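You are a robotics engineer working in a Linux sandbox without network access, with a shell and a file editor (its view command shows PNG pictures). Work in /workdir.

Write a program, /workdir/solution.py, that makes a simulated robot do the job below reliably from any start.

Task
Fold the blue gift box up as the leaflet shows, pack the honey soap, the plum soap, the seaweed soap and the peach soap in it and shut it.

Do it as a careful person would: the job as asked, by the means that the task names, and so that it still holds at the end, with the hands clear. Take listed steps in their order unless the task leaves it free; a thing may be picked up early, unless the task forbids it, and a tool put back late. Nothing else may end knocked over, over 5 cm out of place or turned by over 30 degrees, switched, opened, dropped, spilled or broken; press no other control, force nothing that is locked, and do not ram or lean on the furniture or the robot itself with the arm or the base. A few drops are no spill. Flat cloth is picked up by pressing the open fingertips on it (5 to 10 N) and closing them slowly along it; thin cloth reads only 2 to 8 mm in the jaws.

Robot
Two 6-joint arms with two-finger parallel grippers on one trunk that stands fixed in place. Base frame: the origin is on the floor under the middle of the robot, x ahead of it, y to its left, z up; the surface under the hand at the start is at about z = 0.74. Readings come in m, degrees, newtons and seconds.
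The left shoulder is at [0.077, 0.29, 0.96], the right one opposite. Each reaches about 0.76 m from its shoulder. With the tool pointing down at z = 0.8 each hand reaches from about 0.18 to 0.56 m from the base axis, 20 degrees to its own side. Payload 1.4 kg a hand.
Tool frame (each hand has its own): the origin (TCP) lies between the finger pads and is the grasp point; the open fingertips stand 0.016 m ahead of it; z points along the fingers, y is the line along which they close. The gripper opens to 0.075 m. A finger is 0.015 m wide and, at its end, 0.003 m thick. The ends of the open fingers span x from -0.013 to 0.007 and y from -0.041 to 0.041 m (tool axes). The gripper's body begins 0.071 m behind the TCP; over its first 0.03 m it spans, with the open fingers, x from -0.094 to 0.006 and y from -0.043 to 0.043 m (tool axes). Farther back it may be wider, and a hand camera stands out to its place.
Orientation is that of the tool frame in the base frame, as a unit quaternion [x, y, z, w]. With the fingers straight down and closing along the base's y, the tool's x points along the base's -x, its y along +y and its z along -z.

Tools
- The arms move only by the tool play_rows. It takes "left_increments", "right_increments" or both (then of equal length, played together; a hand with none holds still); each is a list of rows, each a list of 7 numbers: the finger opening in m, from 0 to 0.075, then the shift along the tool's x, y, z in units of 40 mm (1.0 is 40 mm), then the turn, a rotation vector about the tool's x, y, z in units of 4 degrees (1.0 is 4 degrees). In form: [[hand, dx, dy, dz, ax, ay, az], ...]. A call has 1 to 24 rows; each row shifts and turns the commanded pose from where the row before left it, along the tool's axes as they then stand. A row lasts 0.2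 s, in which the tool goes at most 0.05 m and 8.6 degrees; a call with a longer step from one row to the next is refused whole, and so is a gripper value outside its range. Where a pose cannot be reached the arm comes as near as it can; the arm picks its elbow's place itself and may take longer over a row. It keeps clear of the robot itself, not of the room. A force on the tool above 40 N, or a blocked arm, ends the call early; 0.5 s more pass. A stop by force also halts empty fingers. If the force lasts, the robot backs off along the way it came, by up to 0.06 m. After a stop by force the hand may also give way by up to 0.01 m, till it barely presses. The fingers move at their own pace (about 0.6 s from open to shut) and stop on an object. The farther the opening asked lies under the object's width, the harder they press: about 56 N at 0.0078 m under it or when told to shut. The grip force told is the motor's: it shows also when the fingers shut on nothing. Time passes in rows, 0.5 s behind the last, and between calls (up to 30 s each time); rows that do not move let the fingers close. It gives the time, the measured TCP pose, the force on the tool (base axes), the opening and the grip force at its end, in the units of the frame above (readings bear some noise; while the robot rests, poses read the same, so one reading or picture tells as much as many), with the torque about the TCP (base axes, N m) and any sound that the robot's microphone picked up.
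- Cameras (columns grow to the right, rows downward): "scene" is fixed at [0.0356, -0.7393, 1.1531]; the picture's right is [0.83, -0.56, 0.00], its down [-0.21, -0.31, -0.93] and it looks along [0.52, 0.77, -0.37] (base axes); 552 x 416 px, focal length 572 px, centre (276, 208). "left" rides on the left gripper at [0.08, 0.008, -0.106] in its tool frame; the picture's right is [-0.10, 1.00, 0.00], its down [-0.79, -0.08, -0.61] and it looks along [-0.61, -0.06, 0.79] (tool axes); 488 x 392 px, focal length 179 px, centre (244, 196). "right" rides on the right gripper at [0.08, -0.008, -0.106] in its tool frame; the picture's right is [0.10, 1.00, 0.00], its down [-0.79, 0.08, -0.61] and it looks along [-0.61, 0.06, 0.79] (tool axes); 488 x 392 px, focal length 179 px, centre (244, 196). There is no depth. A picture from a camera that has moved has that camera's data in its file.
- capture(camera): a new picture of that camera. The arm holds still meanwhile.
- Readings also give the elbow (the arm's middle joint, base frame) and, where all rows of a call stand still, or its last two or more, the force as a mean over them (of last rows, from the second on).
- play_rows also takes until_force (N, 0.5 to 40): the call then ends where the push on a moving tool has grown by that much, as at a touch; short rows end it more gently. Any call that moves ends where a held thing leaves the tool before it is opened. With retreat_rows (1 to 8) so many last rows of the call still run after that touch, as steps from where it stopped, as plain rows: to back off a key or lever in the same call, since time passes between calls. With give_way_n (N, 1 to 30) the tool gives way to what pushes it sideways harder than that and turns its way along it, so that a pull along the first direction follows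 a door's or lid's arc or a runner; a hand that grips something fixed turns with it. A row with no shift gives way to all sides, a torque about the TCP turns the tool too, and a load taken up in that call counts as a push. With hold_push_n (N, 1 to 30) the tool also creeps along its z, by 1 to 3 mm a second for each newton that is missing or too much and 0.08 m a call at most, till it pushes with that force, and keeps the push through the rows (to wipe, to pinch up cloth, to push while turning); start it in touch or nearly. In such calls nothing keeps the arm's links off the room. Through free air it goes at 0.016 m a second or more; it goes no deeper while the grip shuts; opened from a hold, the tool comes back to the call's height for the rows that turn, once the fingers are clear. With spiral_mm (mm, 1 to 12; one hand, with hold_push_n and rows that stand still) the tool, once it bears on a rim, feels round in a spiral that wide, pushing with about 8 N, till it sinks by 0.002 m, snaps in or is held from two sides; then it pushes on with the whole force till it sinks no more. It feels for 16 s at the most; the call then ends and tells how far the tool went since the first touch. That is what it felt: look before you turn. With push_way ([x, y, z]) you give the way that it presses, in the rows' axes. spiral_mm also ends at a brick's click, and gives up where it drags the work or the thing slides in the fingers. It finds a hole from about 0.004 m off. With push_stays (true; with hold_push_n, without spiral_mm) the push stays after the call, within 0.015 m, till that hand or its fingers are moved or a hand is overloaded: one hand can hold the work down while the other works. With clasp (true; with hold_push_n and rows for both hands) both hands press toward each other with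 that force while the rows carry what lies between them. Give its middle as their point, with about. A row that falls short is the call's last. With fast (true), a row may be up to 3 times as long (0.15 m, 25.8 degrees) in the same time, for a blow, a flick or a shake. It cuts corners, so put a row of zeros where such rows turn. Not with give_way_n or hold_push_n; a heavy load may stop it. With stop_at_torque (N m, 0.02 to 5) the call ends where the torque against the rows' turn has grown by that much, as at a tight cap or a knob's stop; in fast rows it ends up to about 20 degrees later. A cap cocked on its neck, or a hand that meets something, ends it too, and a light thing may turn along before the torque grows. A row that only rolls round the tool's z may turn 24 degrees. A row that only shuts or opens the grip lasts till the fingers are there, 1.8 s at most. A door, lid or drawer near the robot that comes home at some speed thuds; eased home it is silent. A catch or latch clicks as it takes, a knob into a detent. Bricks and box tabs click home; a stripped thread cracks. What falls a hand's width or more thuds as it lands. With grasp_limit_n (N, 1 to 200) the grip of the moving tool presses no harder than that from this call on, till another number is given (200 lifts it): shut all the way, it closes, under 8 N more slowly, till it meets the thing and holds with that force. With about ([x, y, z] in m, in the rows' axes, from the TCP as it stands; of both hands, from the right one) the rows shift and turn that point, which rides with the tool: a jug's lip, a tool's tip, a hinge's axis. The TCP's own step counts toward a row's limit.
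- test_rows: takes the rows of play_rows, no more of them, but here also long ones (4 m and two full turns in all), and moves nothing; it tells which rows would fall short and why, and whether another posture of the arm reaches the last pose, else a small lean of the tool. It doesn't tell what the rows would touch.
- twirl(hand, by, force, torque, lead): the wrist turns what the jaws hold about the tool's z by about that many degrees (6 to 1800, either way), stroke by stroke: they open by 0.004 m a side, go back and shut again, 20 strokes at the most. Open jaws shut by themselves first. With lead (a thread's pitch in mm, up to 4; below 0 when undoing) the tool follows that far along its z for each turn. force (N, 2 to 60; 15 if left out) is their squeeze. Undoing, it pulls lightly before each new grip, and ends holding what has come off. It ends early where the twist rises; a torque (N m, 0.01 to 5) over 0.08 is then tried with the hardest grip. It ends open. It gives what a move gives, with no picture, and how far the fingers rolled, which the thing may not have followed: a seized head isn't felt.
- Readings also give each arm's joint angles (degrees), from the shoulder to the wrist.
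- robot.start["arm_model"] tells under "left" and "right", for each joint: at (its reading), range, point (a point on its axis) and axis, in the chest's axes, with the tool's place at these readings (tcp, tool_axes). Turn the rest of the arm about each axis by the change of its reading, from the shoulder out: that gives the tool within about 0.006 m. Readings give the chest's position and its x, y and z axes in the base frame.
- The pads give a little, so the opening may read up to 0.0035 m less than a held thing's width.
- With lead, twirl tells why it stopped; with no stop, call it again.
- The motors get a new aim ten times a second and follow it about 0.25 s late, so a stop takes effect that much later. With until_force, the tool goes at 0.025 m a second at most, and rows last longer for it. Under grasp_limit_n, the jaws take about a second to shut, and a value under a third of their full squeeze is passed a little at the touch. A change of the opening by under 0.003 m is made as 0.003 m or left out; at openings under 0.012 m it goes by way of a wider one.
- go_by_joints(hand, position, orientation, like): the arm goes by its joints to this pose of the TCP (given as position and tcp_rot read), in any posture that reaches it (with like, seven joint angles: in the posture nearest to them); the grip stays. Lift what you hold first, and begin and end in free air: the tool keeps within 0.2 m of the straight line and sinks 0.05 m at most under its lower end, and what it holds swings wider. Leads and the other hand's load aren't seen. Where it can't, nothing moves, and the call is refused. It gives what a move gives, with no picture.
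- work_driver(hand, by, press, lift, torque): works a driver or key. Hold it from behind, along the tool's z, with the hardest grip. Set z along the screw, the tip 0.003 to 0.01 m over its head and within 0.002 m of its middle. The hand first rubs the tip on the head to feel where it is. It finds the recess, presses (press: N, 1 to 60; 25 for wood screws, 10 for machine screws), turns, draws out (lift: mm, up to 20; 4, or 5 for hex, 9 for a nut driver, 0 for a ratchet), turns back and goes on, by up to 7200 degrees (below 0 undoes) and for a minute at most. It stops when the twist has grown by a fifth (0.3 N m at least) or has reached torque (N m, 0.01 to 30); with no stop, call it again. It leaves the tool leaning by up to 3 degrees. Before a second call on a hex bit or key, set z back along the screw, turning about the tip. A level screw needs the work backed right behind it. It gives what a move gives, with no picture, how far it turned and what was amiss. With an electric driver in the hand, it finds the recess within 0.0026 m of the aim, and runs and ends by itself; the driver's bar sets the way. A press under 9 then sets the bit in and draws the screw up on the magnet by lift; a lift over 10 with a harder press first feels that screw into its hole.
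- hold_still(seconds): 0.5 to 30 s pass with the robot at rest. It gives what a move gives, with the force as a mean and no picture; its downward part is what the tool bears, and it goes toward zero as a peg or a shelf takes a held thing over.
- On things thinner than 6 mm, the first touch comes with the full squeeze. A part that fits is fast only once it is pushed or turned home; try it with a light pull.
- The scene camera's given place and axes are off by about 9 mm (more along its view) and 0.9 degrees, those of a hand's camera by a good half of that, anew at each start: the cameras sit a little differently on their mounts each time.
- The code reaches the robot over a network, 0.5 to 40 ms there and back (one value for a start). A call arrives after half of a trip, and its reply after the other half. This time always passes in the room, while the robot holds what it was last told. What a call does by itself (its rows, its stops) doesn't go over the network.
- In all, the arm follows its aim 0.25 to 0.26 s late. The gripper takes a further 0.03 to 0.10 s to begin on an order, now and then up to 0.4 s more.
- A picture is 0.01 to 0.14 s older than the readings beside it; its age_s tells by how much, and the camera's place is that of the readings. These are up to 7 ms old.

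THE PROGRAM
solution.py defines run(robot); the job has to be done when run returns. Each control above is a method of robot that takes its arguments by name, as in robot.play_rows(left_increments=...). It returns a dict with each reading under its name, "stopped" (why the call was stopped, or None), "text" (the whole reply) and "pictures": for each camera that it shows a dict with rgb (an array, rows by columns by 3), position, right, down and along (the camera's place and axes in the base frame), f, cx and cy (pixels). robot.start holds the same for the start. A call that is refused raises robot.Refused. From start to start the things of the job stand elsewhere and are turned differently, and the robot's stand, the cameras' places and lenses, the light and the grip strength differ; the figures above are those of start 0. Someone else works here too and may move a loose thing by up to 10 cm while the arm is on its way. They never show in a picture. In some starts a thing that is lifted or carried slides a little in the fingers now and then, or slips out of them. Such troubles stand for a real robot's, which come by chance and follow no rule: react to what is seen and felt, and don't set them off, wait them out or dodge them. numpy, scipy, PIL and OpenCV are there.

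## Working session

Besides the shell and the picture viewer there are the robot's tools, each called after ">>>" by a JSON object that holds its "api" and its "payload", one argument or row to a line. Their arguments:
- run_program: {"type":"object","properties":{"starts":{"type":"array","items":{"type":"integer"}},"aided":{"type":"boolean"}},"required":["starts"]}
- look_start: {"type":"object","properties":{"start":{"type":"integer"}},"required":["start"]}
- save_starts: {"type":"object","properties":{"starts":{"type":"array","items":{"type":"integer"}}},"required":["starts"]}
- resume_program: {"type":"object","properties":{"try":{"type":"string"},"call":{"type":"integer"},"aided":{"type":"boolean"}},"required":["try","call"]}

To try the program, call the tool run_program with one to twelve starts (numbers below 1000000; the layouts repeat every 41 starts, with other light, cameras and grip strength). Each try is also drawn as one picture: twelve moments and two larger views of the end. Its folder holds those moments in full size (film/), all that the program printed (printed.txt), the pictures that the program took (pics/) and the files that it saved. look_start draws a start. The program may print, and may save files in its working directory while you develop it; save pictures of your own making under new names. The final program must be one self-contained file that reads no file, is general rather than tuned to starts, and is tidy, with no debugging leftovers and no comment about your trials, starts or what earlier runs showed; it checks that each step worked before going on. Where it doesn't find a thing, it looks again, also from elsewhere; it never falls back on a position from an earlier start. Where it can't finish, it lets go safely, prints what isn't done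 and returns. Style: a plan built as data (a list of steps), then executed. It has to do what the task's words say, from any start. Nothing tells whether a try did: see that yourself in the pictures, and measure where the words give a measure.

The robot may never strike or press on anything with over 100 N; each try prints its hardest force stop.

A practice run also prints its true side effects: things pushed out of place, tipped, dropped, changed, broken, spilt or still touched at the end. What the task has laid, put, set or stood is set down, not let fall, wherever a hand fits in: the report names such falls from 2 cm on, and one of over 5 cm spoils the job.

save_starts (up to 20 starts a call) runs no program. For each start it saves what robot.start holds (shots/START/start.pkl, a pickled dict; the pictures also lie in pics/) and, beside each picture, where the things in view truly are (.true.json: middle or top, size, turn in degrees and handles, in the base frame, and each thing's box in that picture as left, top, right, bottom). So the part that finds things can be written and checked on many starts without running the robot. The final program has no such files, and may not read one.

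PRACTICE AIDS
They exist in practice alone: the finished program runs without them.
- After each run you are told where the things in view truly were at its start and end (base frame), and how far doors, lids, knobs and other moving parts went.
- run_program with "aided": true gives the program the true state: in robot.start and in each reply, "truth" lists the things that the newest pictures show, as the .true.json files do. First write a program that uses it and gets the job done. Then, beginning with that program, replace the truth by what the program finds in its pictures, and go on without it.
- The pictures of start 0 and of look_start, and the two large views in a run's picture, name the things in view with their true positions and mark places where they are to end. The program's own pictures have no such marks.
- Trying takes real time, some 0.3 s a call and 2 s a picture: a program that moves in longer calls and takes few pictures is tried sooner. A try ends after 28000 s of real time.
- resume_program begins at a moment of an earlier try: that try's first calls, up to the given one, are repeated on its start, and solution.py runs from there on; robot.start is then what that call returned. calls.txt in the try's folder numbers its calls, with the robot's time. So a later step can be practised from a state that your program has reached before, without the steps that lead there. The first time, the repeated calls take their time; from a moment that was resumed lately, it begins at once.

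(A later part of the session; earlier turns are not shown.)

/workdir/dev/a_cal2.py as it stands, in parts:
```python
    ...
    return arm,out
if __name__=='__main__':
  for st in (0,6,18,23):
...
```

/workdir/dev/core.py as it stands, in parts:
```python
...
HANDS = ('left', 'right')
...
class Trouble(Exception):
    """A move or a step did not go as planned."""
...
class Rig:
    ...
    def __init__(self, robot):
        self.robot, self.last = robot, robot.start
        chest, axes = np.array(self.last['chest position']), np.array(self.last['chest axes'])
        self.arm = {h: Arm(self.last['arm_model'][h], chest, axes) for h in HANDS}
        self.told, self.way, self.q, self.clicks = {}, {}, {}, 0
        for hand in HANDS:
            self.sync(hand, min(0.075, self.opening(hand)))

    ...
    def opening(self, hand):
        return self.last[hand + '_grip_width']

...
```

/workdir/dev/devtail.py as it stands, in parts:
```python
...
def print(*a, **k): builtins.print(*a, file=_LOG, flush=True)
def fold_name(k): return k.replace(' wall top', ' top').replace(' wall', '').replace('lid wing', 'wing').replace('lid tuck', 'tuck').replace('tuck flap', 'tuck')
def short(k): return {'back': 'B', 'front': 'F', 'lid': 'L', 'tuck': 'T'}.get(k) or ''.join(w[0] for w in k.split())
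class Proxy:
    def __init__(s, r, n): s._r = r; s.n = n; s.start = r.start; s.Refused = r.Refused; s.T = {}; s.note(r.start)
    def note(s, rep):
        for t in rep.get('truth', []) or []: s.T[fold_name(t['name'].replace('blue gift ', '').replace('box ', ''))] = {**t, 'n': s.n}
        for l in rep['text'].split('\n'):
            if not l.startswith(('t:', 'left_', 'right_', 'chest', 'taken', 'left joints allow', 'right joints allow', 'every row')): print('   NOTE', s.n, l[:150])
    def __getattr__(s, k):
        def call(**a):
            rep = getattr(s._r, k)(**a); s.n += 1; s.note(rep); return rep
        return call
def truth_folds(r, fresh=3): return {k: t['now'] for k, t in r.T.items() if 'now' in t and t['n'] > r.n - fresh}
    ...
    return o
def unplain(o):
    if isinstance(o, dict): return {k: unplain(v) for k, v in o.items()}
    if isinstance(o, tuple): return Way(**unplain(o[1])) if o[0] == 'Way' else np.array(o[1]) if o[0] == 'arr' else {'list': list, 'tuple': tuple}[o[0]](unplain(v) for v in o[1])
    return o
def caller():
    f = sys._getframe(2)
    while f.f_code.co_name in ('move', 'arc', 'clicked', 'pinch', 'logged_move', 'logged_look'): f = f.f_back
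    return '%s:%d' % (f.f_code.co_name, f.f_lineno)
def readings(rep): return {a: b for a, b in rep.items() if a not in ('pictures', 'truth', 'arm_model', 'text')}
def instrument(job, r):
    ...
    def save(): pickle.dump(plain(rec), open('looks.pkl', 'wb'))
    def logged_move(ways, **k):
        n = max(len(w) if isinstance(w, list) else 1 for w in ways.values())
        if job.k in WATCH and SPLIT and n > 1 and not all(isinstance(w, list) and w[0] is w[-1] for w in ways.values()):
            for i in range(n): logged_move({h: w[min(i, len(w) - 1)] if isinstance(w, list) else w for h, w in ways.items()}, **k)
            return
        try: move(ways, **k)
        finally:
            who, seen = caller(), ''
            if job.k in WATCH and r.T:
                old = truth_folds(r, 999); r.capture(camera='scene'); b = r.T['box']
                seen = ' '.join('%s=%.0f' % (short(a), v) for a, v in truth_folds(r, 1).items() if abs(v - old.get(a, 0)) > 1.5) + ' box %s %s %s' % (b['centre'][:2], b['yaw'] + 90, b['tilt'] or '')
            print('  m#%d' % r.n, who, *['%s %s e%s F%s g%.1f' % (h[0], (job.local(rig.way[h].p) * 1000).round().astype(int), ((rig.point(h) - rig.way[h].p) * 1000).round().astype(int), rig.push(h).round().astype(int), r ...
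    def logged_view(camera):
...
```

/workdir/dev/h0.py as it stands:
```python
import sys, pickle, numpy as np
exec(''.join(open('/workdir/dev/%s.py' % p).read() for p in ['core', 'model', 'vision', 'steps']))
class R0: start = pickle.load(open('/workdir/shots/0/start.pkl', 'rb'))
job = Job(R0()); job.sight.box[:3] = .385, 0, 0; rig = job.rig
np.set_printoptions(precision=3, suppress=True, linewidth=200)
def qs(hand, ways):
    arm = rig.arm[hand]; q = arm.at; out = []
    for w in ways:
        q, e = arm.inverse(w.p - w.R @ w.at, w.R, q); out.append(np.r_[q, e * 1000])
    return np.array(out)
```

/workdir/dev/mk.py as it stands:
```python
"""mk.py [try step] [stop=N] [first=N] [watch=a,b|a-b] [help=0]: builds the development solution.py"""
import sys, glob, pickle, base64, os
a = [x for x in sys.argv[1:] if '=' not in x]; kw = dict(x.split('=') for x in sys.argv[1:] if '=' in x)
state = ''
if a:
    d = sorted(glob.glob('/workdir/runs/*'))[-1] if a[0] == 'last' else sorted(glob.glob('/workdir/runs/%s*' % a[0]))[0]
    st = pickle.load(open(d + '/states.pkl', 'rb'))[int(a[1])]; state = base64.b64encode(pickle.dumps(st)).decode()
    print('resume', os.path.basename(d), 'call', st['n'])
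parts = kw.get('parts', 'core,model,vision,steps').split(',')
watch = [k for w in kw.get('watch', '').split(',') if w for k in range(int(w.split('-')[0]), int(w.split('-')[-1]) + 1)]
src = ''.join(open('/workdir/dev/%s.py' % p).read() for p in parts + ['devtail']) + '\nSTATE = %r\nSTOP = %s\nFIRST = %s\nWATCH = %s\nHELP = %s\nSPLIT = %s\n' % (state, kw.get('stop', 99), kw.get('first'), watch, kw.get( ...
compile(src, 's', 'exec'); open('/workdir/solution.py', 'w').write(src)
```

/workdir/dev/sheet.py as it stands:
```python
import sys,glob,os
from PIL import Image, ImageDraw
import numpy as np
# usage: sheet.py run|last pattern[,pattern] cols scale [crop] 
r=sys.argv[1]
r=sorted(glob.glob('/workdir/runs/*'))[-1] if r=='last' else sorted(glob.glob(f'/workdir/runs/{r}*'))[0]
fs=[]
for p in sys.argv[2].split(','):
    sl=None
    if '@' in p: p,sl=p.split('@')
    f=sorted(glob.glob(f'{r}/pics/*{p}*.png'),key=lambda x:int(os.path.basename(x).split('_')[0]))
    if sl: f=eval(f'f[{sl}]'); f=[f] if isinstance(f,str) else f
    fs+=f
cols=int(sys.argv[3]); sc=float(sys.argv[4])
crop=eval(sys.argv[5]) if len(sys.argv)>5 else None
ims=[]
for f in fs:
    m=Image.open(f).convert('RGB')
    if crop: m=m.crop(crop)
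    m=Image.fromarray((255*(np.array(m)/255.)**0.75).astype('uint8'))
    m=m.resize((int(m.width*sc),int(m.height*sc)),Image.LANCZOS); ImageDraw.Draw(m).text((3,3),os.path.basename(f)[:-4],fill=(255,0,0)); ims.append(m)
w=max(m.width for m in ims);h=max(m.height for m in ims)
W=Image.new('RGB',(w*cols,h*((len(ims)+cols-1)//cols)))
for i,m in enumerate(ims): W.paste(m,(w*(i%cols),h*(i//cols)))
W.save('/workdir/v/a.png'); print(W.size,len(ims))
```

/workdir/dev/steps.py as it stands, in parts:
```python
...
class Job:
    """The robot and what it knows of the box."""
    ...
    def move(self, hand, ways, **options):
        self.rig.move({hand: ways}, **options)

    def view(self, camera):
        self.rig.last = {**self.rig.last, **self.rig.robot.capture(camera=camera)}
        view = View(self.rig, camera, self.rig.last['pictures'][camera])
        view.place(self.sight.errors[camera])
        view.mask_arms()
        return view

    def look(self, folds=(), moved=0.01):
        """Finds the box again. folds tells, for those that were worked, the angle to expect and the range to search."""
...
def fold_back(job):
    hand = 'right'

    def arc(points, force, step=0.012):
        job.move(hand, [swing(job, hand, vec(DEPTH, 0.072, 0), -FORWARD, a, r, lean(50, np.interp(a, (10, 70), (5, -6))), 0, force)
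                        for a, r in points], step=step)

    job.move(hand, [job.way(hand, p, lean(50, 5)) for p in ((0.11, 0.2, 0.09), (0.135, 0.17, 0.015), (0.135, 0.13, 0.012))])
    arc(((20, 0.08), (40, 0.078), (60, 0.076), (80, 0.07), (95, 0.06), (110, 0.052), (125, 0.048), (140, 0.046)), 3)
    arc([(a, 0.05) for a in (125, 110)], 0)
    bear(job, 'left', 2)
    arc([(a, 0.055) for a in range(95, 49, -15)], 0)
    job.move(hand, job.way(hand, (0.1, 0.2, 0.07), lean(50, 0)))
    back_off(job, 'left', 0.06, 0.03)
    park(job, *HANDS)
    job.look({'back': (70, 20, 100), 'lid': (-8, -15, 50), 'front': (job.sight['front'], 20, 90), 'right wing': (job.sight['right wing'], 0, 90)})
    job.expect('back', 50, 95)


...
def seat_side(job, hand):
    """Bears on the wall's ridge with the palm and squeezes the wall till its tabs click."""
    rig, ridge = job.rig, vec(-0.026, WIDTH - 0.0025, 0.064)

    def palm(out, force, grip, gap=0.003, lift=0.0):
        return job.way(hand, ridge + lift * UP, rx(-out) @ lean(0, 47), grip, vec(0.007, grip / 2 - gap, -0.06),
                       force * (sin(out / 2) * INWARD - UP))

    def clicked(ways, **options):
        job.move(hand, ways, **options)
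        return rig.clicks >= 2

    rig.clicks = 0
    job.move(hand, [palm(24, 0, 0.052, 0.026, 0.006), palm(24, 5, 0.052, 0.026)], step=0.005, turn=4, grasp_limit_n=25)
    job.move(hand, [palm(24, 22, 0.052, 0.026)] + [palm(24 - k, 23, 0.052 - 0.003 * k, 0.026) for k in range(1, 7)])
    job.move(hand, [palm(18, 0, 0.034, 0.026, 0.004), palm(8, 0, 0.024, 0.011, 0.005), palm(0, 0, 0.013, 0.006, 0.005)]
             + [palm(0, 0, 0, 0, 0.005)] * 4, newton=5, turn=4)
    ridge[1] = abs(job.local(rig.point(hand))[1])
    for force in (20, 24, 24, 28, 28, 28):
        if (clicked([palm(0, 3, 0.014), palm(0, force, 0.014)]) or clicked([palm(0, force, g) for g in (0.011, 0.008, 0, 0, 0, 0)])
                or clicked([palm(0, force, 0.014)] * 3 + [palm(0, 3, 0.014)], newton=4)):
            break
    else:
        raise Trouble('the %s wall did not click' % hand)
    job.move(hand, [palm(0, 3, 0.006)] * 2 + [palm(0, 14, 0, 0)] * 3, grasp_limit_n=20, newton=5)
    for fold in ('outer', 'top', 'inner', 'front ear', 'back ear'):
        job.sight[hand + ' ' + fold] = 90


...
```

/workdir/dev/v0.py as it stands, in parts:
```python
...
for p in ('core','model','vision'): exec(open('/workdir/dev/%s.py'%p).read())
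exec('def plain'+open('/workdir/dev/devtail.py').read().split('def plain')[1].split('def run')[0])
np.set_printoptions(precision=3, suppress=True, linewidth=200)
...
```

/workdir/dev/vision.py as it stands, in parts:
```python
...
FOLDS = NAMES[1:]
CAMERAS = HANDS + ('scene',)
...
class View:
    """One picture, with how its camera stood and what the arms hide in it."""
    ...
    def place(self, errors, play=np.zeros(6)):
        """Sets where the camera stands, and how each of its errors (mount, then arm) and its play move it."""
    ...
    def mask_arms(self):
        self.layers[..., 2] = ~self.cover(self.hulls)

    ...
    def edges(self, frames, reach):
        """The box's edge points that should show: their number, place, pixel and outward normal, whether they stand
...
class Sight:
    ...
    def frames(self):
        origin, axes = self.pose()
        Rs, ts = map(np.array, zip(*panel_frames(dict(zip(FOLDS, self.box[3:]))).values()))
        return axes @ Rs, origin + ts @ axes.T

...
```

```bash
cd /workdir && dev/L 080 9 10 | head -62; python dev/sheet.py 080 "scene@7:19" 4 1.3 "(130,60,400,300)"
```

```text
== 080_start23
STEP 9 fold the back wall up #174
  m#176 fold_back:1052 r [ 110 -200   90] e[-2  2 -1] F[ 0 -1  1] g0.0  box [0.386, 0.002] -1.0 
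  m#178 fold_back:1052 r [ 135 -170   15] e[-2 -1  1] F[0 0 0] g0.0  box [0.386, 0.001] -1.0 
  m#180 fold_back:1052 r [ 135 -130   12] e[-1  1 -2] F[ 0 -1  1] g0.0  box [0.386, 0.001] -1.0 
  m#182 fold_back:1053 r [131 -72  27] e[-1 -7  2] F[0 3 1] g0.0  box [0.39, 0.003] 1.0 
  m#184 fold_back:1053 r [116 -72  50] e[-1 -6 -3] F[-1  2  2] g0.0  box [0.391, 0.004] 2.0 
  m#186 fold_back:1053 r [ 94 -72  66] e[ 4 -6 -8] F[-4  1  3] g0.0  box [0.391, 0.004] 2.0 
  m#188 fold_back:1053 r [ 68 -72  69] e[ 11 -10  -8] F[-5  2  2] g0.0  box [0.39, 0.004] 1.0 
  m#190 fold_back:1053 r [ 51 -72  60] e[-5 -1 -8] F[-3 -1  2] g0.0  box [0.39, 0.004] 1.0 
  m#192 fold_back:1053 r [ 38 -72  49] e[ 1  0 -1] F[-3  0 -1] g0.0  box [0.39, 0.004] 1.0 
  m#194 fold_back:1053 r [ 28 -72  39] e[4 0 1] F[-3  0 -2] g0.0  box [0.39, 0.004] 1.0 
  m#196 fold_back:1053 r [ 21 -72  30] e[9 1 6] F[-3  1 -4] g0.0  box [0.39, 0.004] 1.0 
   NOTE 197 the left forearm leant on something, up to 6 N
  m#198 fold_back:1054 r [ 27 -72  41] e[ 0  0 -1] F[-1 -1  0] g0.0  box [0.39, 0.004] 1.0 
   NOTE 199 the left forearm leant on something, up to 6 N
  m#200 fold_back:1054 r [ 39 -72  47] e[-2  1  2] F[ 0 -1  0] g0.0  box [0.39, 0.004] 1.0 
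   NOTE 201 the left forearm leant on something, up to 5 N
  m#202 bear:919 l [-28  68   2] e[ 2 -3  4] F[ 0  0 -4] g0.0  box [0.391, 0.003] 1.0 
   NOTE 203 the left forearm leant on something, up to 5 N
  m#204 fold_back:1056 r [ 51 -72  55] e[-3  4  2] F[ 0 -2  0] g0.0  box [0.391, 0.002] 1.0 
   NOTE 205 the left forearm leant on something, up to 5 N
  m#206 fold_back:1056 r [ 66 -72  54] e[-3  3  1] F[ 0 -1  0] g0.0  box [0.391, 0.002] 1.0 
   NOTE 207 the left forearm leant on something, up to 5 N
  m#208 fold_back:1056 r [ 79 -72  50] e[-3  3  1] F[ 0 -1  0] g0.0  box [0.391, 0.002] 1.0 
   NOTE 209 the left forearm leant on something, up to 5 N
  m#210 fold_back:1056 r [ 91 -72  42] e[-3  3  1] F[ 0 -1  0] g0.0  box [0.391, 0.002] 1.0 
   NOTE 211 the left forearm leant on something, up to 5 N
  m#212 fold_back:1057 r [ 100 -200   70] e[-1  2  0] F[ 0 -1  1] g0.0  box [0.391, 0.002] 1.0 
   NOTE 213 the left forearm leant on something, up to 5 N
  m#214 back_off:915 l [-28  68   2] e[ 6 -8  7] F[ 0  0 -2] g0.0  box [0.392, 0.001] 1.0 
  m#216 back_off:915 l [-45  98  81] e[-4 -1 -4] F[-1  1  3] g0.0  box [0.392, 0.001] 1.0 
  m#218 park:924 l [-28 213 150] e[-3 -2 -1] F[0 0 1] g0.0 r [ -13 -207  150] e[-2  2 -3] F[ 0 -1  2] g0.0  box [0.392, 0.001] 1.0 
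  L#221 t290 fold_back:1060 (392 -4 0.4) [-0.2 -4.9 -0.6] q0.95/895 B=68 L=-14 F=42 rw=26
STEP 10 slide the box into place #221
  m#222 drag:793 l [ 0 64 17] e[-4 -2  0] F[ 1  0 -1] g0.0 r [  0 -64  17] e[-1  1  1] F[ 0  0 -1] g0.0 
  m#223 drag:794 l [ 0 64  2] e[-3 -1  2] F[ 0  0 -6] g0.0 r [  0 -64   2] e[-1  1  2] F[ 0  1 -6] g0.0 
  m#224 drag:795 l [-6 68  2] e[ 2 -4  2] F[-2  2 -4] g0.0 r [ -7 -60   2] e[ 4 -1  2] F[-2  2 -6] g0.0 
  L#227 t297 drag:799 (389 -3 0.5) [-2.7 -4.  -0.5] q0.96/550
  m#228 drag:804 l [-7 70  2] e[ 4 -6  2] F[-2  2 -4] g0.0 r [-10 -58   2] e[ 8 -3  2] F[-2  2 -6] g0.0 
  L#231 t298 drag:799 (388 -2 0.6) [-3.  -4.1 -0.4] q0.95/554
  m#232 drag:804 l [-8 71  2] e[ 3 -6  2] F[-2  2 -4] g0.0 r [-12 -57   2] e[ 9 -3  2] F[-3  2 -6] g0.0 
  L#235 t299 drag:799 (387 -1 0.7) [-2.4 -4.  -0.3] q0.96/560
  m#236 drag:806 l [-3 65 32] e[-4  0 -4] F[0 1 3] g0.0 r [ -2 -61  32] e[-4  0 -6] F[-1 -1  4] g0.0 
  m#237 slide:784 l [ -3 105 102] e[-4 -1 -4] F[0 1 2] g0.0 r [  -3 -101  102] e[-3  0 -6] F[-1 -1  3] g0.0 
  L#240 t302 slide:785 (389 -2 0.4) [ 0.3 -5.9 -1.6] q0.95/970
DONE 11 t302
(1404, 936) 12
```

View /workdir/v/a.png

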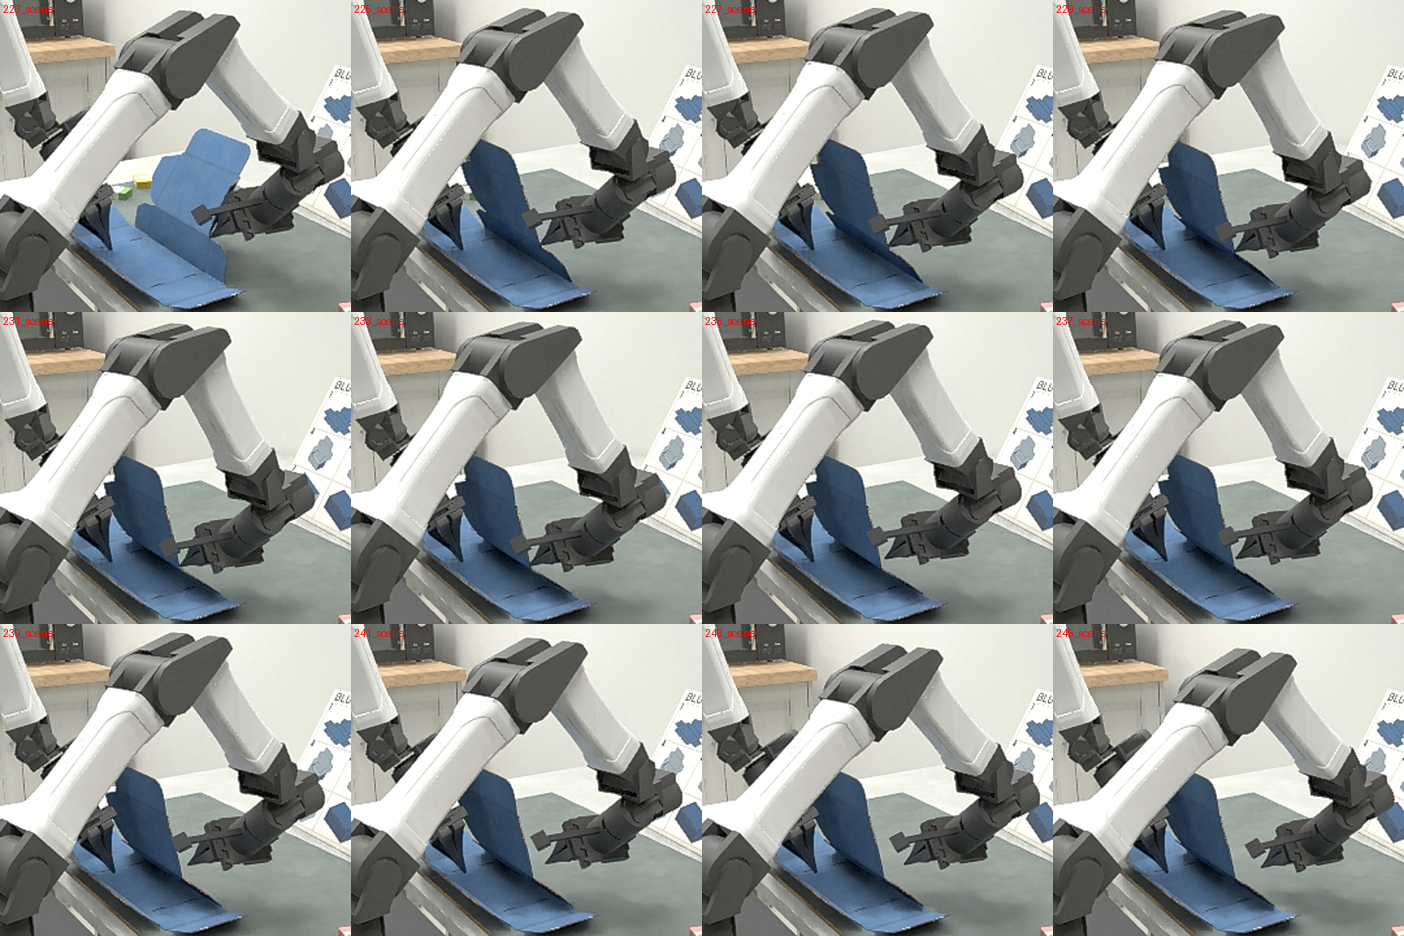

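```bash
cd /workdir && sed -i 's/(110, 0.052), (125, 0.048), (140, 0.046)), 3)/(110, 0.052), (122, 0.048), (132, 0.046)), 3)/; s/arc(\[(a, 0.05) for a in (125, 110)\], 0)/arc([(a, 0.05) for a in (120, 108)], 0)/' dev/steps.py && python dev/mk.py 079 9
```

```text
resume 079_start23 call 174
```

>>> {"api": "resume_program", "payload": {
  "try": "079_start23",
  "call": 174,
  "aided": true
}}

```text
start 23: the program ran to its end; ended at 503 s after 142 calls; force stops 1, the hardest at 40 N; side effects: gift box right side is still touched; gift box right inner is still touched; gift box left side is still touched; gift box left inner is still touched; gift box right roll is still touched; picture: runs/081_start23/film.png
truly, at the start (base frame, m): blue gift box middle [0.444, -0.01, 0.75], turned -90.0 degrees; honey soap middle [0.576, 0.369, 0.758], turned -109.0 degrees; blue gift box inside top [0.448, -0.01, 0.751], turned -90.0 degrees; plum soap middle [0.37, -0.324, 0.758], turned -51.0 degrees; seaweed soap middle [0.493, 0.327, 0.758], turned 129.0 degrees; peach soap middle [0.5, -0.272, 0.758], turned 41.0 degrees; blue gift box right front ear middle [0.36, -0.128, 0.75], turned to -0.0 degrees (shut 90.0, open 0.0); blue gift box front wall middle [0.358, -0.01, 0.75], turned to 0.0 degrees (shut 90.0, open 0.0); blue gift box right outer wall middle [0.444, -0.136, 0.75], turned to 0.0 degrees (shut 90.0, open 0.0); blue gift box right wall top middle [0.444, -0.168, 0.75], turned to -0.0 degrees (shut 90.0, open 0.0); blue gift box left front ear middle [0.36, 0.108, 0.75], turned to -0.0 degrees (shut 90.0, open 0.0); blue gift box right inner wall middle [0.444, -0.2, 0.75], turned to -0.0 degrees (shut 90.0, open 0.0); blue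 gift box left outer wall middle [0.444, 0.116, 0.75], turned to 0.0 degrees (shut 90.0, open 0.0); blue gift box right back ear middle [0.528, -0.128, 0.75], turned to 0.0 degrees (shut 90.0, open 0.0); blue gift box back wall middle [0.53, -0.01, 0.75], turned to -0.0 degrees (shut 90.0, open 0.0); gift box work board middle [0.528, -0.01, 0.744], turned -90.0 degrees
truly, at the end (base frame, m): blue gift box middle [0.393, 0.002, 0.752], turned -90.0 degrees; honey soap middle [0.576, 0.369, 0.758], turned -109.0 degrees; plum soap middle [0.448, -0.35, 0.758], turned -22.0 degrees; seaweed soap middle [0.493, 0.327, 0.758], turned 129.0 degrees; peach soap middle [0.547, -0.339, 0.758], turned 71.0 degrees; blue gift box left outer wall middle [0.392, 0.098, 0.782], turned to 90.3 degrees (shut 90.0, open 0.0); blue gift box left inner wall middle [0.392, 0.093, 0.783], turned to 105.5 degrees (shut 90.0, open 0.0); blue gift box right outer wall middle [0.394, -0.093, 0.782], turned to 90.3 degrees (shut 90.0, open 0.0); blue gift box left front ear middle [0.36, 0.095, 0.78], turned to 89.8 degrees (shut 90.0, open 0.0); blue gift box right front ear middle [0.362, -0.092, 0.78], turned to 89.8 degrees (shut 90.0, open 0.0); blue gift box right lid wing middle [0.47, -0.104, 0.866], turned to -33.2 degrees (shut 90.0, open 0.0); blue gift box left lid wing middle [0.456, 0.113, 0.868], turned to 0.1 degrees (shut 90.0, open 0.0); blue gift box front wall middle [0.336, 0.002, 0.78], turned to 89.0 degrees (shut 90.0, open 0.0); blue gift box lid middle [0.457, 0.003, 0.866], turned to -12.4 degrees (shut 90.0, open 0.0); gift box work board middle [0.528, -0.01, 0.744], turned -90.0 degrees; blue gift box tuck flap middle [0.472, 0.003, 0.947], turned to -1.3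 degrees (shut 90.0, open 0.0)
truly, parts that move: blue gift box right front ear turns from 90 (shut) to 0 (open) degrees: -0 at the start, -78.1 to 172 on the way, 89.8 at the end; blue gift box front wall turns from 90 (shut) to 0 (open) degrees: 0 at the start, 0 to 165.4 on the way, 89 at the end; blue gift box right outer wall turns from 90 (shut) to 0 (open) degrees: 0 at the start, 0 to 90.4 on the way, 90.3 at the end; blue gift box right wall top turns from 90 (shut) to 0 (open) degrees: -0 at the start, -0 to 92.1 on the way, 91.8 at the end; blue gift box left front ear turns from 90 (shut) to 0 (open) degrees: -0 at the start, -78.1 to 172 on the way, 89.8 at the end; blue gift box right inner wall turns from 90 (shut) to 0 (open) degrees: -0 at the start, -0 to 116.5 on the way, 88.7 at the end; blue gift box left outer wall turns from 90 (shut) to 0 (open) degrees: 0 at the start, 0 to 90.4 on the way, 90.3 at the end; blue gift box right back ear turns from 90 (shut) to 0 (open) degrees: 0 at the start, 0 to 172 on the way, 90.8 at the end
```

```bash
cd /workdir && dev/L 081
```

```text
== 081_start23
STEP 9 fold the back wall up #174
  L#185 t282 fold_back:1060 (389 -3 -0.1) [-0.6 -5.8 -1.1] q0.93/939 B=53 L=-7 F=42 rw=26
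STEP 10 slide the box into place #185
STEP 11 fold the front wall up #185
  L#200 t308 fold_front:1084 (390 -2 0.0) [ 0.4 -5.3 -1. ] q0.92/949 F=91 lfe=-38 rfe=-39 B=53
STEP 12 hold the front wall #200
STEP 13 fold the right front ear in #204
  L#214 t331 fold_ear:1148 (389 -2 0.7) [-0.1 -5.9 -1.3] q0.92/810 F=90 L=-8 rfe=91
STEP 14 fold the right back ear in #214
  L#223 t346 fold_ear:1148 (389 -2 0.8) [-0.4 -5.5 -1.2] q0.91/871 B=33 L=-6 rbe=97
STEP 15 change hands #223
STEP 16 let go #227
  L#233 t360 release:1113 (390 -2 0.7) [-0.3 -5.7 -1.3] q0.91/661 !rbe 96/89
STEP 17 fold the left front ear in #233
  L#243 t374 fold_ear:1148 (391 -2 0.3) [ 0.2 -5.1 -0.7] q0.90/645 F=89 L=-6 lfe=93 !rbe 95/89
STEP 18 fold the left back ear in #243
  L#252 t389 fold_ear:1148 (391 -3 -0.1) [-0.9 -6.3 -1.1] q0.93/662 B=34 L=-5 lbe=87 !rbe 94/89
STEP 19 hold the back wall upright #252
  L#259 t401 hold_ear:1169 (390 -1 0.6) [-0.5 -3.8 -1.4] q0.91/343 B=92 L=-11 lbe=90
STEP 20 let go #259
  L#265 t406 release:1113 (390 -1 0.8) [ 1.4 -3.8 -1.2] q0.88/581
STEP 21 flatten the right wing #265
  L#272 t414 flatten_wing:1186 (390 -1 1.2) [ 1.3 -3.2 -0.8] q0.85/645 L=26 rw=-13 !rw -13/-33 !L 26/-13
STEP 22 roll the right wall #272
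  L#279 t430 roll_side:1207 (387 2 1.0) [ 0.2 -3.7 -1. ] q0.82/308 ro=92 rt=51 ri=65 !rt 51/18 !ri 65/107
STEP 23 lock the right wall #279
   NOTE 294 heard: click, click
STEP 24 let go #295
  L#301 t474 release:1113 (387 0 0.8) [ 0.1 -5.5 -1.2] q0.89/414
STEP 25 roll the left wall #301
  L#308 t490 roll_side:1207 (389 -2 -0.1) [ 0.2 -4.5 -1.1] q0.78/307 lo=91 lt=51 li=64 !lt 51/15 !li 64/111
STEP 26 lock the left wall #308
   NOTE 313 stops so far: 1, the hardest at 40 N
   NOTE 313 stopped in row 3 (right hand): the force on the tool passed its limit at 40 N (the readings are from after the stop); the commanded pose is now the me
FAILED Trouble('a move ended early: stopped in row 3 (right hand): the force on the tool passed its limit at 40 N (the readings are from after the stop); the commanded po
  END rfe=90 F=89 ro=90 lfe=90 lo=90 li=106 rw=-33 L=-12 T=-1 [[0.393, 0.002, 0.752], -90.0, 1]
```

```bash
cd /workdir && dev/L 081 22 26; cat > dev/vl.py <<'E'
"""vl.py run call [call..]: draws the model after the look that ended at that call; exec for rebuild()"""
import sys, glob, pickle, numpy as np
from PIL import Image
exec(''.join(open('/workdir/dev/%s.py' % p).read() for p in ['core', 'model', 'vision', 'steps']))
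_t = open('/workdir/dev/devtail.py').read(); exec(_t[_t.index('def fold_name'):_t.index('class Proxy')]); exec(_t[_t.index('def unplain'):_t.index('def caller')])
np.set_printoptions(precision=3, suppress=True, linewidth=200)
def rundir(r): return sorted(glob.glob('/workdir/runs/%s*' % r))[0] if r != 'last' else sorted(glob.glob('/workdir/runs/*'))[-1]
def load(r):
    d = rundir(r); rec = unplain(pickle.load(open(d + '/looks.pkl', 'rb'))); rec['dir'] = d
    fs = sorted(glob.glob(d + '/pics/*.png'), key=lambda f: int(f.split('/')[-1].split('_')[0])); ns = sorted(rec['views'])
    off = int(fs[-1].split('/')[-1].split('_')[0]) - ns[-1]; rec['off'] = off; return rec
def picture(rec, n):
    cam = rec['views'][n]['camera']; ns = sorted(rec['views'])
    fs = sorted([f for f in glob.glob(rec['dir'] + '/pics/*.json') if '.true' not in f and '_%s.' % cam in f], key=lambda f: int(f.split('/')[-1].split('_')[0]))
    import json; pos = np.array(rec['views'][n]['pic']['position']); t = rec['views'][n]['last']['t']
    f = min(fs, key=lambda f: abs(int(f.split('/')[-1].split('_')[0]) - n - rec['off']))
    return np.array(Image.open(f[:-5] + '.png').convert('RGB'))
def job_at(rec, n):
    v = rec['views'][n]
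    class R: start = {**v['last'], 'arm_model': rec['model']}
    job = Job(R()); job.sight.errors = dict(v['errors'])
    for h in HANDS: job.rig.arm[h].errors = v['errors'][h][6:]
    return job
def view_at(rec, n):
    v = rec['views'][n]; job = job_at(rec, n); view = View(job.rig, v['camera'], {**v['pic'], 'rgb': picture(rec, n)}); view.place(v['errors'][v['camera']]); view.mask_arms(); return view
def replay(rec, L):
    job = job_at(rec, L['n']); views = {c: view_at(rec, L['n'] - 2 + k) for k, c in enumerate(CAMERAS)}; job.view = views.get; job.sight.box = L['before'].copy(); return job, list(views.values())
def draw(S, views, scale=1.3):
    ims = []
    for v in views:
        im = (255 * (v.rgb / 255) ** .75 * (.6 + .4 * v.layers[..., 2:])).astype(np.uint8); im = cv2.resize(im, None, fx=scale, fy=scale, interpolation=cv2.INTER_CUBIC)
        ids, _, pix, _, clear, st, _ = v.edges(S.frames(), 2)
        for p, s in zip(pix, st.max(1) if len(st) else []): cv2.circle(im, tuple(((p + .5) * scale).round().astype(int)), 1, (0, 255, 0) if s > .5 else (255, 0, 0), -1)
        ims.append(im)
    return ims
def sheet(ims, cols=3):
    h, w = max(i.shape[0] for i in ims), max(i.shape[1] for i in ims); W = np.zeros((h * -(-len(ims) // cols), w * cols, 3), np.uint8)
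    for k, i in enumerate(ims): W[h * (k // cols):h * (k // cols) + i.shape[0], w * (k % cols):w * (k % cols) + i.shape[1]] = i
    Image.fromarray(W).save('/workdir/v/a.png')
if __name__ == '__main__' and len(sys.argv) > 2 and sys.argv[0].endswith('vl.py'):
    rec = load(sys.argv[1]); ims = []
    for n in sys.argv[2:]:
        L = next(L for L in rec['looks'] if L['n'] == int(n)); job, views = replay(rec, L)
        try: job.look(L['folds'], **L['options'])
        except Trouble as e: print(e)
        print(n, job.sight.box[:3], {short(f): (round(job.sight[f]), round(L['truth'][f]) if f in L['truth'] else None) for f in FOLDS}); ims += draw(job.sight, views, 1.0)
    sheet(ims)
E
python dev/vl.py 081 272 279
```

```text
== 081_start23
STEP 22 roll the right wall #272
  m#273 roll_side:1201 r [ -12 -235    9] e[ 0 -2  0] F[ 0  1 -1] g0.0 
  m#274 roll_side:1202 r [-12 -99  44] e[ 1  0 -2] F[0 2 1] g0.0 
  m#275 roll_side:1205 r [-12 -98  44] e[ 2 -1 -5] F[-1 -1  2] g60.3 
  m#276 roll_side:1206 r [  3 -98  28] e[-8  4 -3] F[ 1  0 -2] g47.0 
  L#279 t430 roll_side:1207 (387 2 1.0) [ 0.2 -3.7 -1. ] q0.82/308 ro=92 rt=51 ri=65 !rt 51/18 !ri 65/107
STEP 23 lock the right wall #279
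  m#280 seat_side:1223 r [-26 -94  64] e[-6 -1 -1] F[  4   4 -10] g52.2 
  m#281 seat_side:1224 r [-26 -94  64] e[-9  1 -7] F[  0   2 -20] g34.0 
  m#282 seat_side:1225 r [-26 -94  69] e[-3 -1 -2] F[0 0 1] g5.6 
  m#283 seat_side:1229 r [-26 -94  64] e[-8 -2 -6] F[  1   0 -19] g14.1 
  m#284 seat_side:1229 r [-26 -94  64] e[-7  0 -7] F[  0  -1 -17] g5.9 
  m#285 seat_side:1230 r [-26 -94  64] e[-5 -1 -3] F[ 1  0 -3] g14.1 
  m#286 seat_side:1229 r [-26 -94  64] e[-9 -4 -8] F[  0   0 -22] g14.1 
  m#287 seat_side:1229 r [-26 -94  64] e[-9 -1 -8] F[  0  -1 -21] g5.9 
  m#288 seat_side:1230 r [-26 -94  64] e[-5 -2 -3] F[ 1  0 -3] g14.1 
  m#289 seat_side:1229 r [-26 -94  64] e[-10  -3  -8] F[  1   0 -23] g14.1 
  m#290 seat_side:1229 r [-26 -94  64] e[-9 -1 -8] F[  0  -1 -21] g5.9 
  m#291 seat_side:1230 r [-26 -94  64] e[-5 -2 -3] F[ 1  1 -3] g14.1 
  m#292 seat_side:1229 r [-26 -94  64] e[-10  -5  -9] F[  0   0 -26] g14.1 
  m#293 seat_side:1229 r [-26 -94  64] e[ -9  -2 -10] F[  0  -1 -24] g5.9 
   NOTE 294 heard: click, click
  m#294 seat_side:1230 r [-26 -94  64] e[-5 -3 -4] F[ 0  0 -2] g14.1 
  m#295 seat_side:1234 r [-26 -94  64] e[-6 -1 -7] F[  0   0 -11] g5.9 
STEP 24 let go #295
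  m#296 release:1110 l [26 87 39] e[-3  1 -4] F[-1  0  1] g25.2 
  m#297 back_off:915 l [-23  85  93] e[-2 -3 -2] F[0 1 1] g25.2 
  m#298 park:924 l [-19 208 150] e[-4 -1 -2] F[0 1 1] g0.0 
  L#301 t474 release:1113 (387 0 0.8) [ 0.1 -5.5 -1.2] q0.89/414
STEP 25 roll the left wall #301
  m#302 roll_side:1201 l [-12 235   9] e[-2  0  1] F[ 1 -1 -1] g0.0 
  m#303 roll_side:1202 l [-12  99  44] e[-2  0  0] F[ 1 -1  0] g0.0 
  m#304 roll_side:1205 l [-12  98  44] e[-2  0 -3] F[0 0 1] g59.6 
  m#305 roll_side:1206 l [ 3 98 28] e[-11  -4  -3] F[ 2  0 -3] g46.6 
  L#308 t490 roll_side:1207 (389 -2 -0.1) [ 0.2 -4.5 -1.1] q0.78/307 lo=91 lt=51 li=64 !lt 51/15 !li 64/111
STEP 26 lock the left wall #308
  m#309 seat_side:1223 l [-26  94  64] e[-15   1   0] F[ 10  -7 -18] g51.8 
  m#310 seat_side:1224 l [-26  94  64] e[-18  -1  -6] F[  5  -5 -29] g34.0 
  m#311 seat_side:1225 l [-26  94  69] e[-7  0 -3] F[ 3  1 -1] g5.6 
  m#312 seat_side:1229 l [-26  94  64] e[-9  4 -5] F[  2   0 -21] g14.4 
   NOTE 313 stops so far: 1, the hardest at 40 N
   NOTE 313 stopped in row 3 (right hand): the force on the tool passed its limit at 40 N (the readings are from after the stop); the commanded pose is now the me
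  m#313 seat_side:1229 l [27 93 12] e[0 0 0] F[0 0 0] g5.6 
FAILED Trouble('a move ended early: stopped in row 3 (right hand): the force on the tool passed its limit at 40 N (the readings are from after the stop); the commanded pose is now the measur
  END rfe=90 F=89 ro=90 lfe=90 lo=90 li=106 rw=-33 L=-12 T=-1 [[0.393, 0.002, 0.752], -90.0, 1]
272 [ 0.39  -0.001  1.214] {'F': (91, 90), 'B': (92, 92), 'L': (29, -13), 'T': (-3, None), 'lo': (1, 1), 'lt': (-1, 2), 'li': (23, 20), 'lfe': (92, 91), 'lbe': (90, 91), 'lw': (-1, 0), 'ro': (1, None), 'rt': (-1, None), 'ri': (17, 19), 'rfe': (90, None), 'rbe': (91, None), 'rw': (-17, -33)}
279 [0.387 0.002 1.01 ] {'F': (91, 90), 'B': (93, 92), 'L': (-14, None), 'T': (-4, None), 'lo': (1, 1), 'lt': (-1, 2), 'li': (23, 20), 'lfe': (92, 93), 'lbe': (90, 94), 'lw': (-1, 0), 'ro': (92, 90), 'rt': (51, 18), 'ri': (65, 107), 'rfe': (90, 91), 'rbe': (91, 91), 'rw': (-32, -33)}
```

View /workdir/v/a.png

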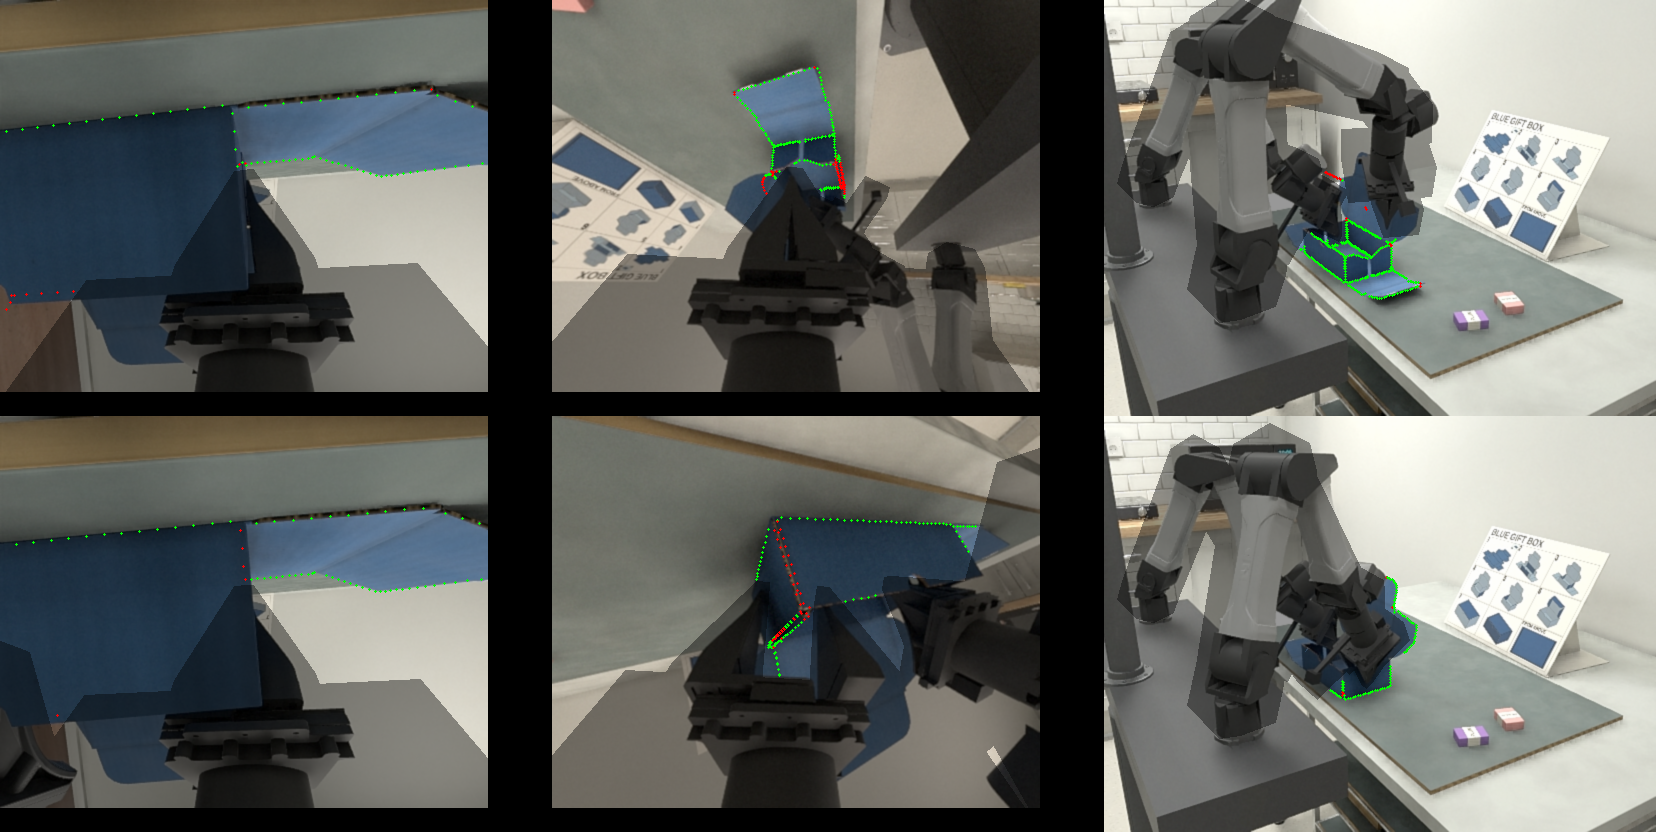

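```bash
cd /workdir && cat > /tmp/a.py <<'E'
exec(open('/workdir/dev/vl.py').read())
rec=load('081')
for n in (279,301,308,314):
    l=rec['views'][n]['last']; print(n,{k:l[k] for k in l if 'force' in k or 'torque' in k or 'joint' in k})
print(rec['views'][314]['last']['stopped'])
E
python /tmp/a.py; grep -n "313" runs/081_start23/calls.txt | head; python dev/sheet.py 081 "scene@-1,right@-1,left@-1" 3 1
```

```text
279 {'left_ft_force': [0.7, 2.7, 13.5], 'left_ft_torque': [-0.6, 0.3, 0.06], 'left_gripper_force': 55.3, 'left_joint angles': [40.4, 30.4, 0.0, 134.6, -25.3, 124.6, 32.1], 'right_ft_force': [-1.2, -1.2, 2.2], 'right_ft_torque': [0.05, 0.03, 0.01], 'right_gripper_force': 0.5, 'right_joint angles': [29.4, 20.6, 0.0, 136.6, -18.0, 80.5, 21.8], "right joints allow a turn about the tool's z of": [100.0, -140.0]}
301 {'left_ft_force': [-2.7, -1.1, -0.5], 'left_ft_torque': [0.06, -0.05, 0.09], 'left_gripper_force': 42.6, 'left_joint angles': [8.9, 2.9, 0.0, 117.5, 46.9, 66.8, -52.4], 'right_ft_force': [-1.6, 1.3, 13.1], 'right_ft_torque': [0.05, 0.59, -0.09], 'right_gripper_force': 22.4, 'right_joint angles': [39.1, 29.7, 0.0, 131.8, -21.0, 114.4, 27.1], "left joints allow a turn about the tool's z of": [60.0, -180.0]}
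308 {'left_ft_force': [-0.4, 0.8, 1.0], 'left_ft_torque': [0.01, 0.03, -0.05], 'left_gripper_force': 0.4, 'left_joint angles': [29.1, 20.8, 0.0, 137.1, -14.4, 84.0, 27.0], 'right_ft_force': [-0.1, 0.5, 13.4], 'right_ft_torque': [0.13, 0.83, -0.02], 'right_gripper_force': 23.4, 'right_joint angles': [39.0, 29.6, 0.0, 131.9, -20.9, 114.7, 27.2], "left joints allow a turn about the tool's z of": [150.0, -90.0]}
314 {'left_ft_force': [2.2, -1.4, -2.0], 'left_ft_torque': [-0.21, -0.18, 0.08], 'left_gripper_force': 51.8, 'left_joint angles': [37.6, 30.2, 0.0, 130.5, -16.6, 116.0, 30.4], 'right_ft_force': [1.4, -0.2, -0.7], 'right_ft_torque': [0.12, -0.02, -0.05], 'right_gripper_force': 22.6, 'right_joint angles': [38.7, 29.3, 0.0, 131.9, -21.6, 115.3, 27.7], "left joints allow a turn about the tool's z of": [150.0, -90.0]}
None
313:313 502.6 s play_rows
(1656, 416) 3
```

View /workdir/v/a.png

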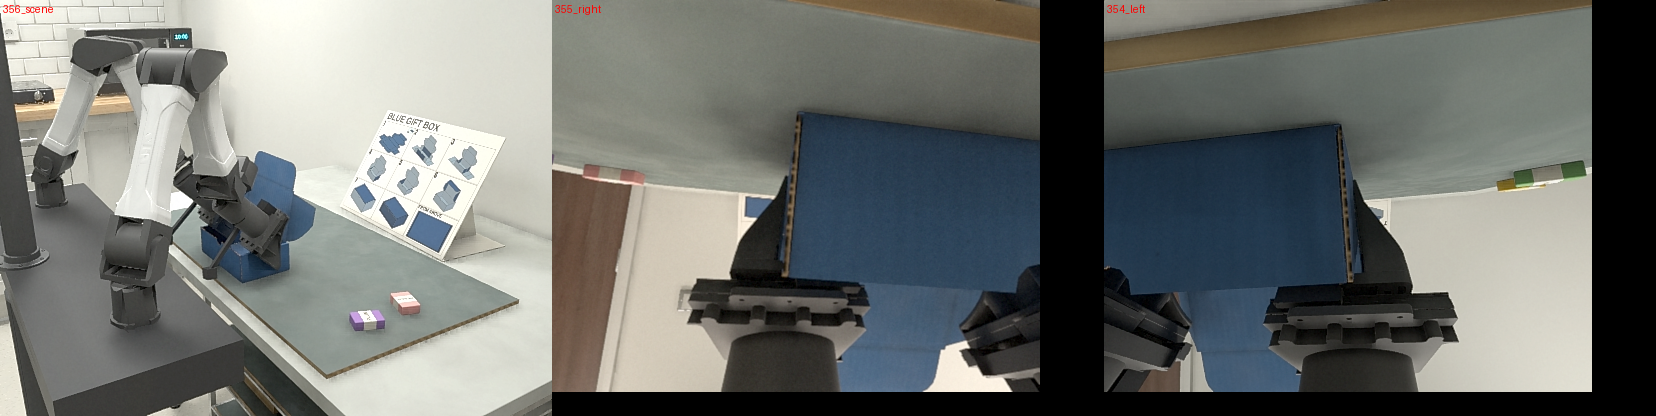

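```bash
cd /workdir
python - <<'E'
p='dev/steps.py'; s=open(p).read()
a=s.index("    for force in (20, 24, 24, 28, 28, 28):"); b=s.index("    job.move(hand, [palm(0, 3, 0.006)] * 2")
s=s[:a]+'''    for force in (22, 25, 28, 28, 28):
        job.move(hand, [palm(0, 3, 0.014), palm(0, force, 0.014)])
        if any(clicked([palm(0, force, 0)] * 6, grasp_limit_n=squeeze) for squeeze in (25, 12, 7, 4, 2)):
            break
        if clicked([palm(0, force, 0.014)] * 3 + [palm(0, 3, 0.014)], newton=4):
            break
    else:
        raise Trouble('the %s wall did not click' % hand)
'''+s[b:]
open(p,'w').write(s)
p='dev/devtail.py'; s=open(p).read()
s=s.replace("'clicked', 'pinch',","'clicked', '<genexpr>', 'pinch',")
s=s.replace("g%.1f' % (h[0],","g%.1f/%.0f' % (h[0],").replace("rig.opening(h) * 1000) for h in ways]","rig.opening(h) * 1000, rig.last[h + '_gripper_force']) for h in ways]")
s=s.replace("'%s=%.0f' % (short(a), v) for a, v in truth_folds(r, 1).items() if abs(v - old.get(a, 0)) > 1.5)","'%s=%.1f' % (short(a), v) for a, v in truth_folds(r, 1).items() if abs(v - old.get(a, 0)) > 0.7)")
s=s.replace("old = truth_folds(r, 999); r.capture(camera='scene'); b = r.T['box']","old = truth_folds(r, 999); r.capture(camera=CAM or 'scene'); b = r.T['box']")
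open(p,'w').write(s)
p='dev/mk.py'; s=open(p).read()
s=s.replace("SPLIT = %s\\n' % (state,","SPLIT = %s\\nCAM = %r\\n' % (state,").replace("kw.get('split', 0))","kw.get('split', 0), kw.get('cam'))")
open(p,'w').write(s)
E
python dev/mk.py 081 23 watch=23 cam=right stop=24
```

```text
resume 081_start23 call 279
```

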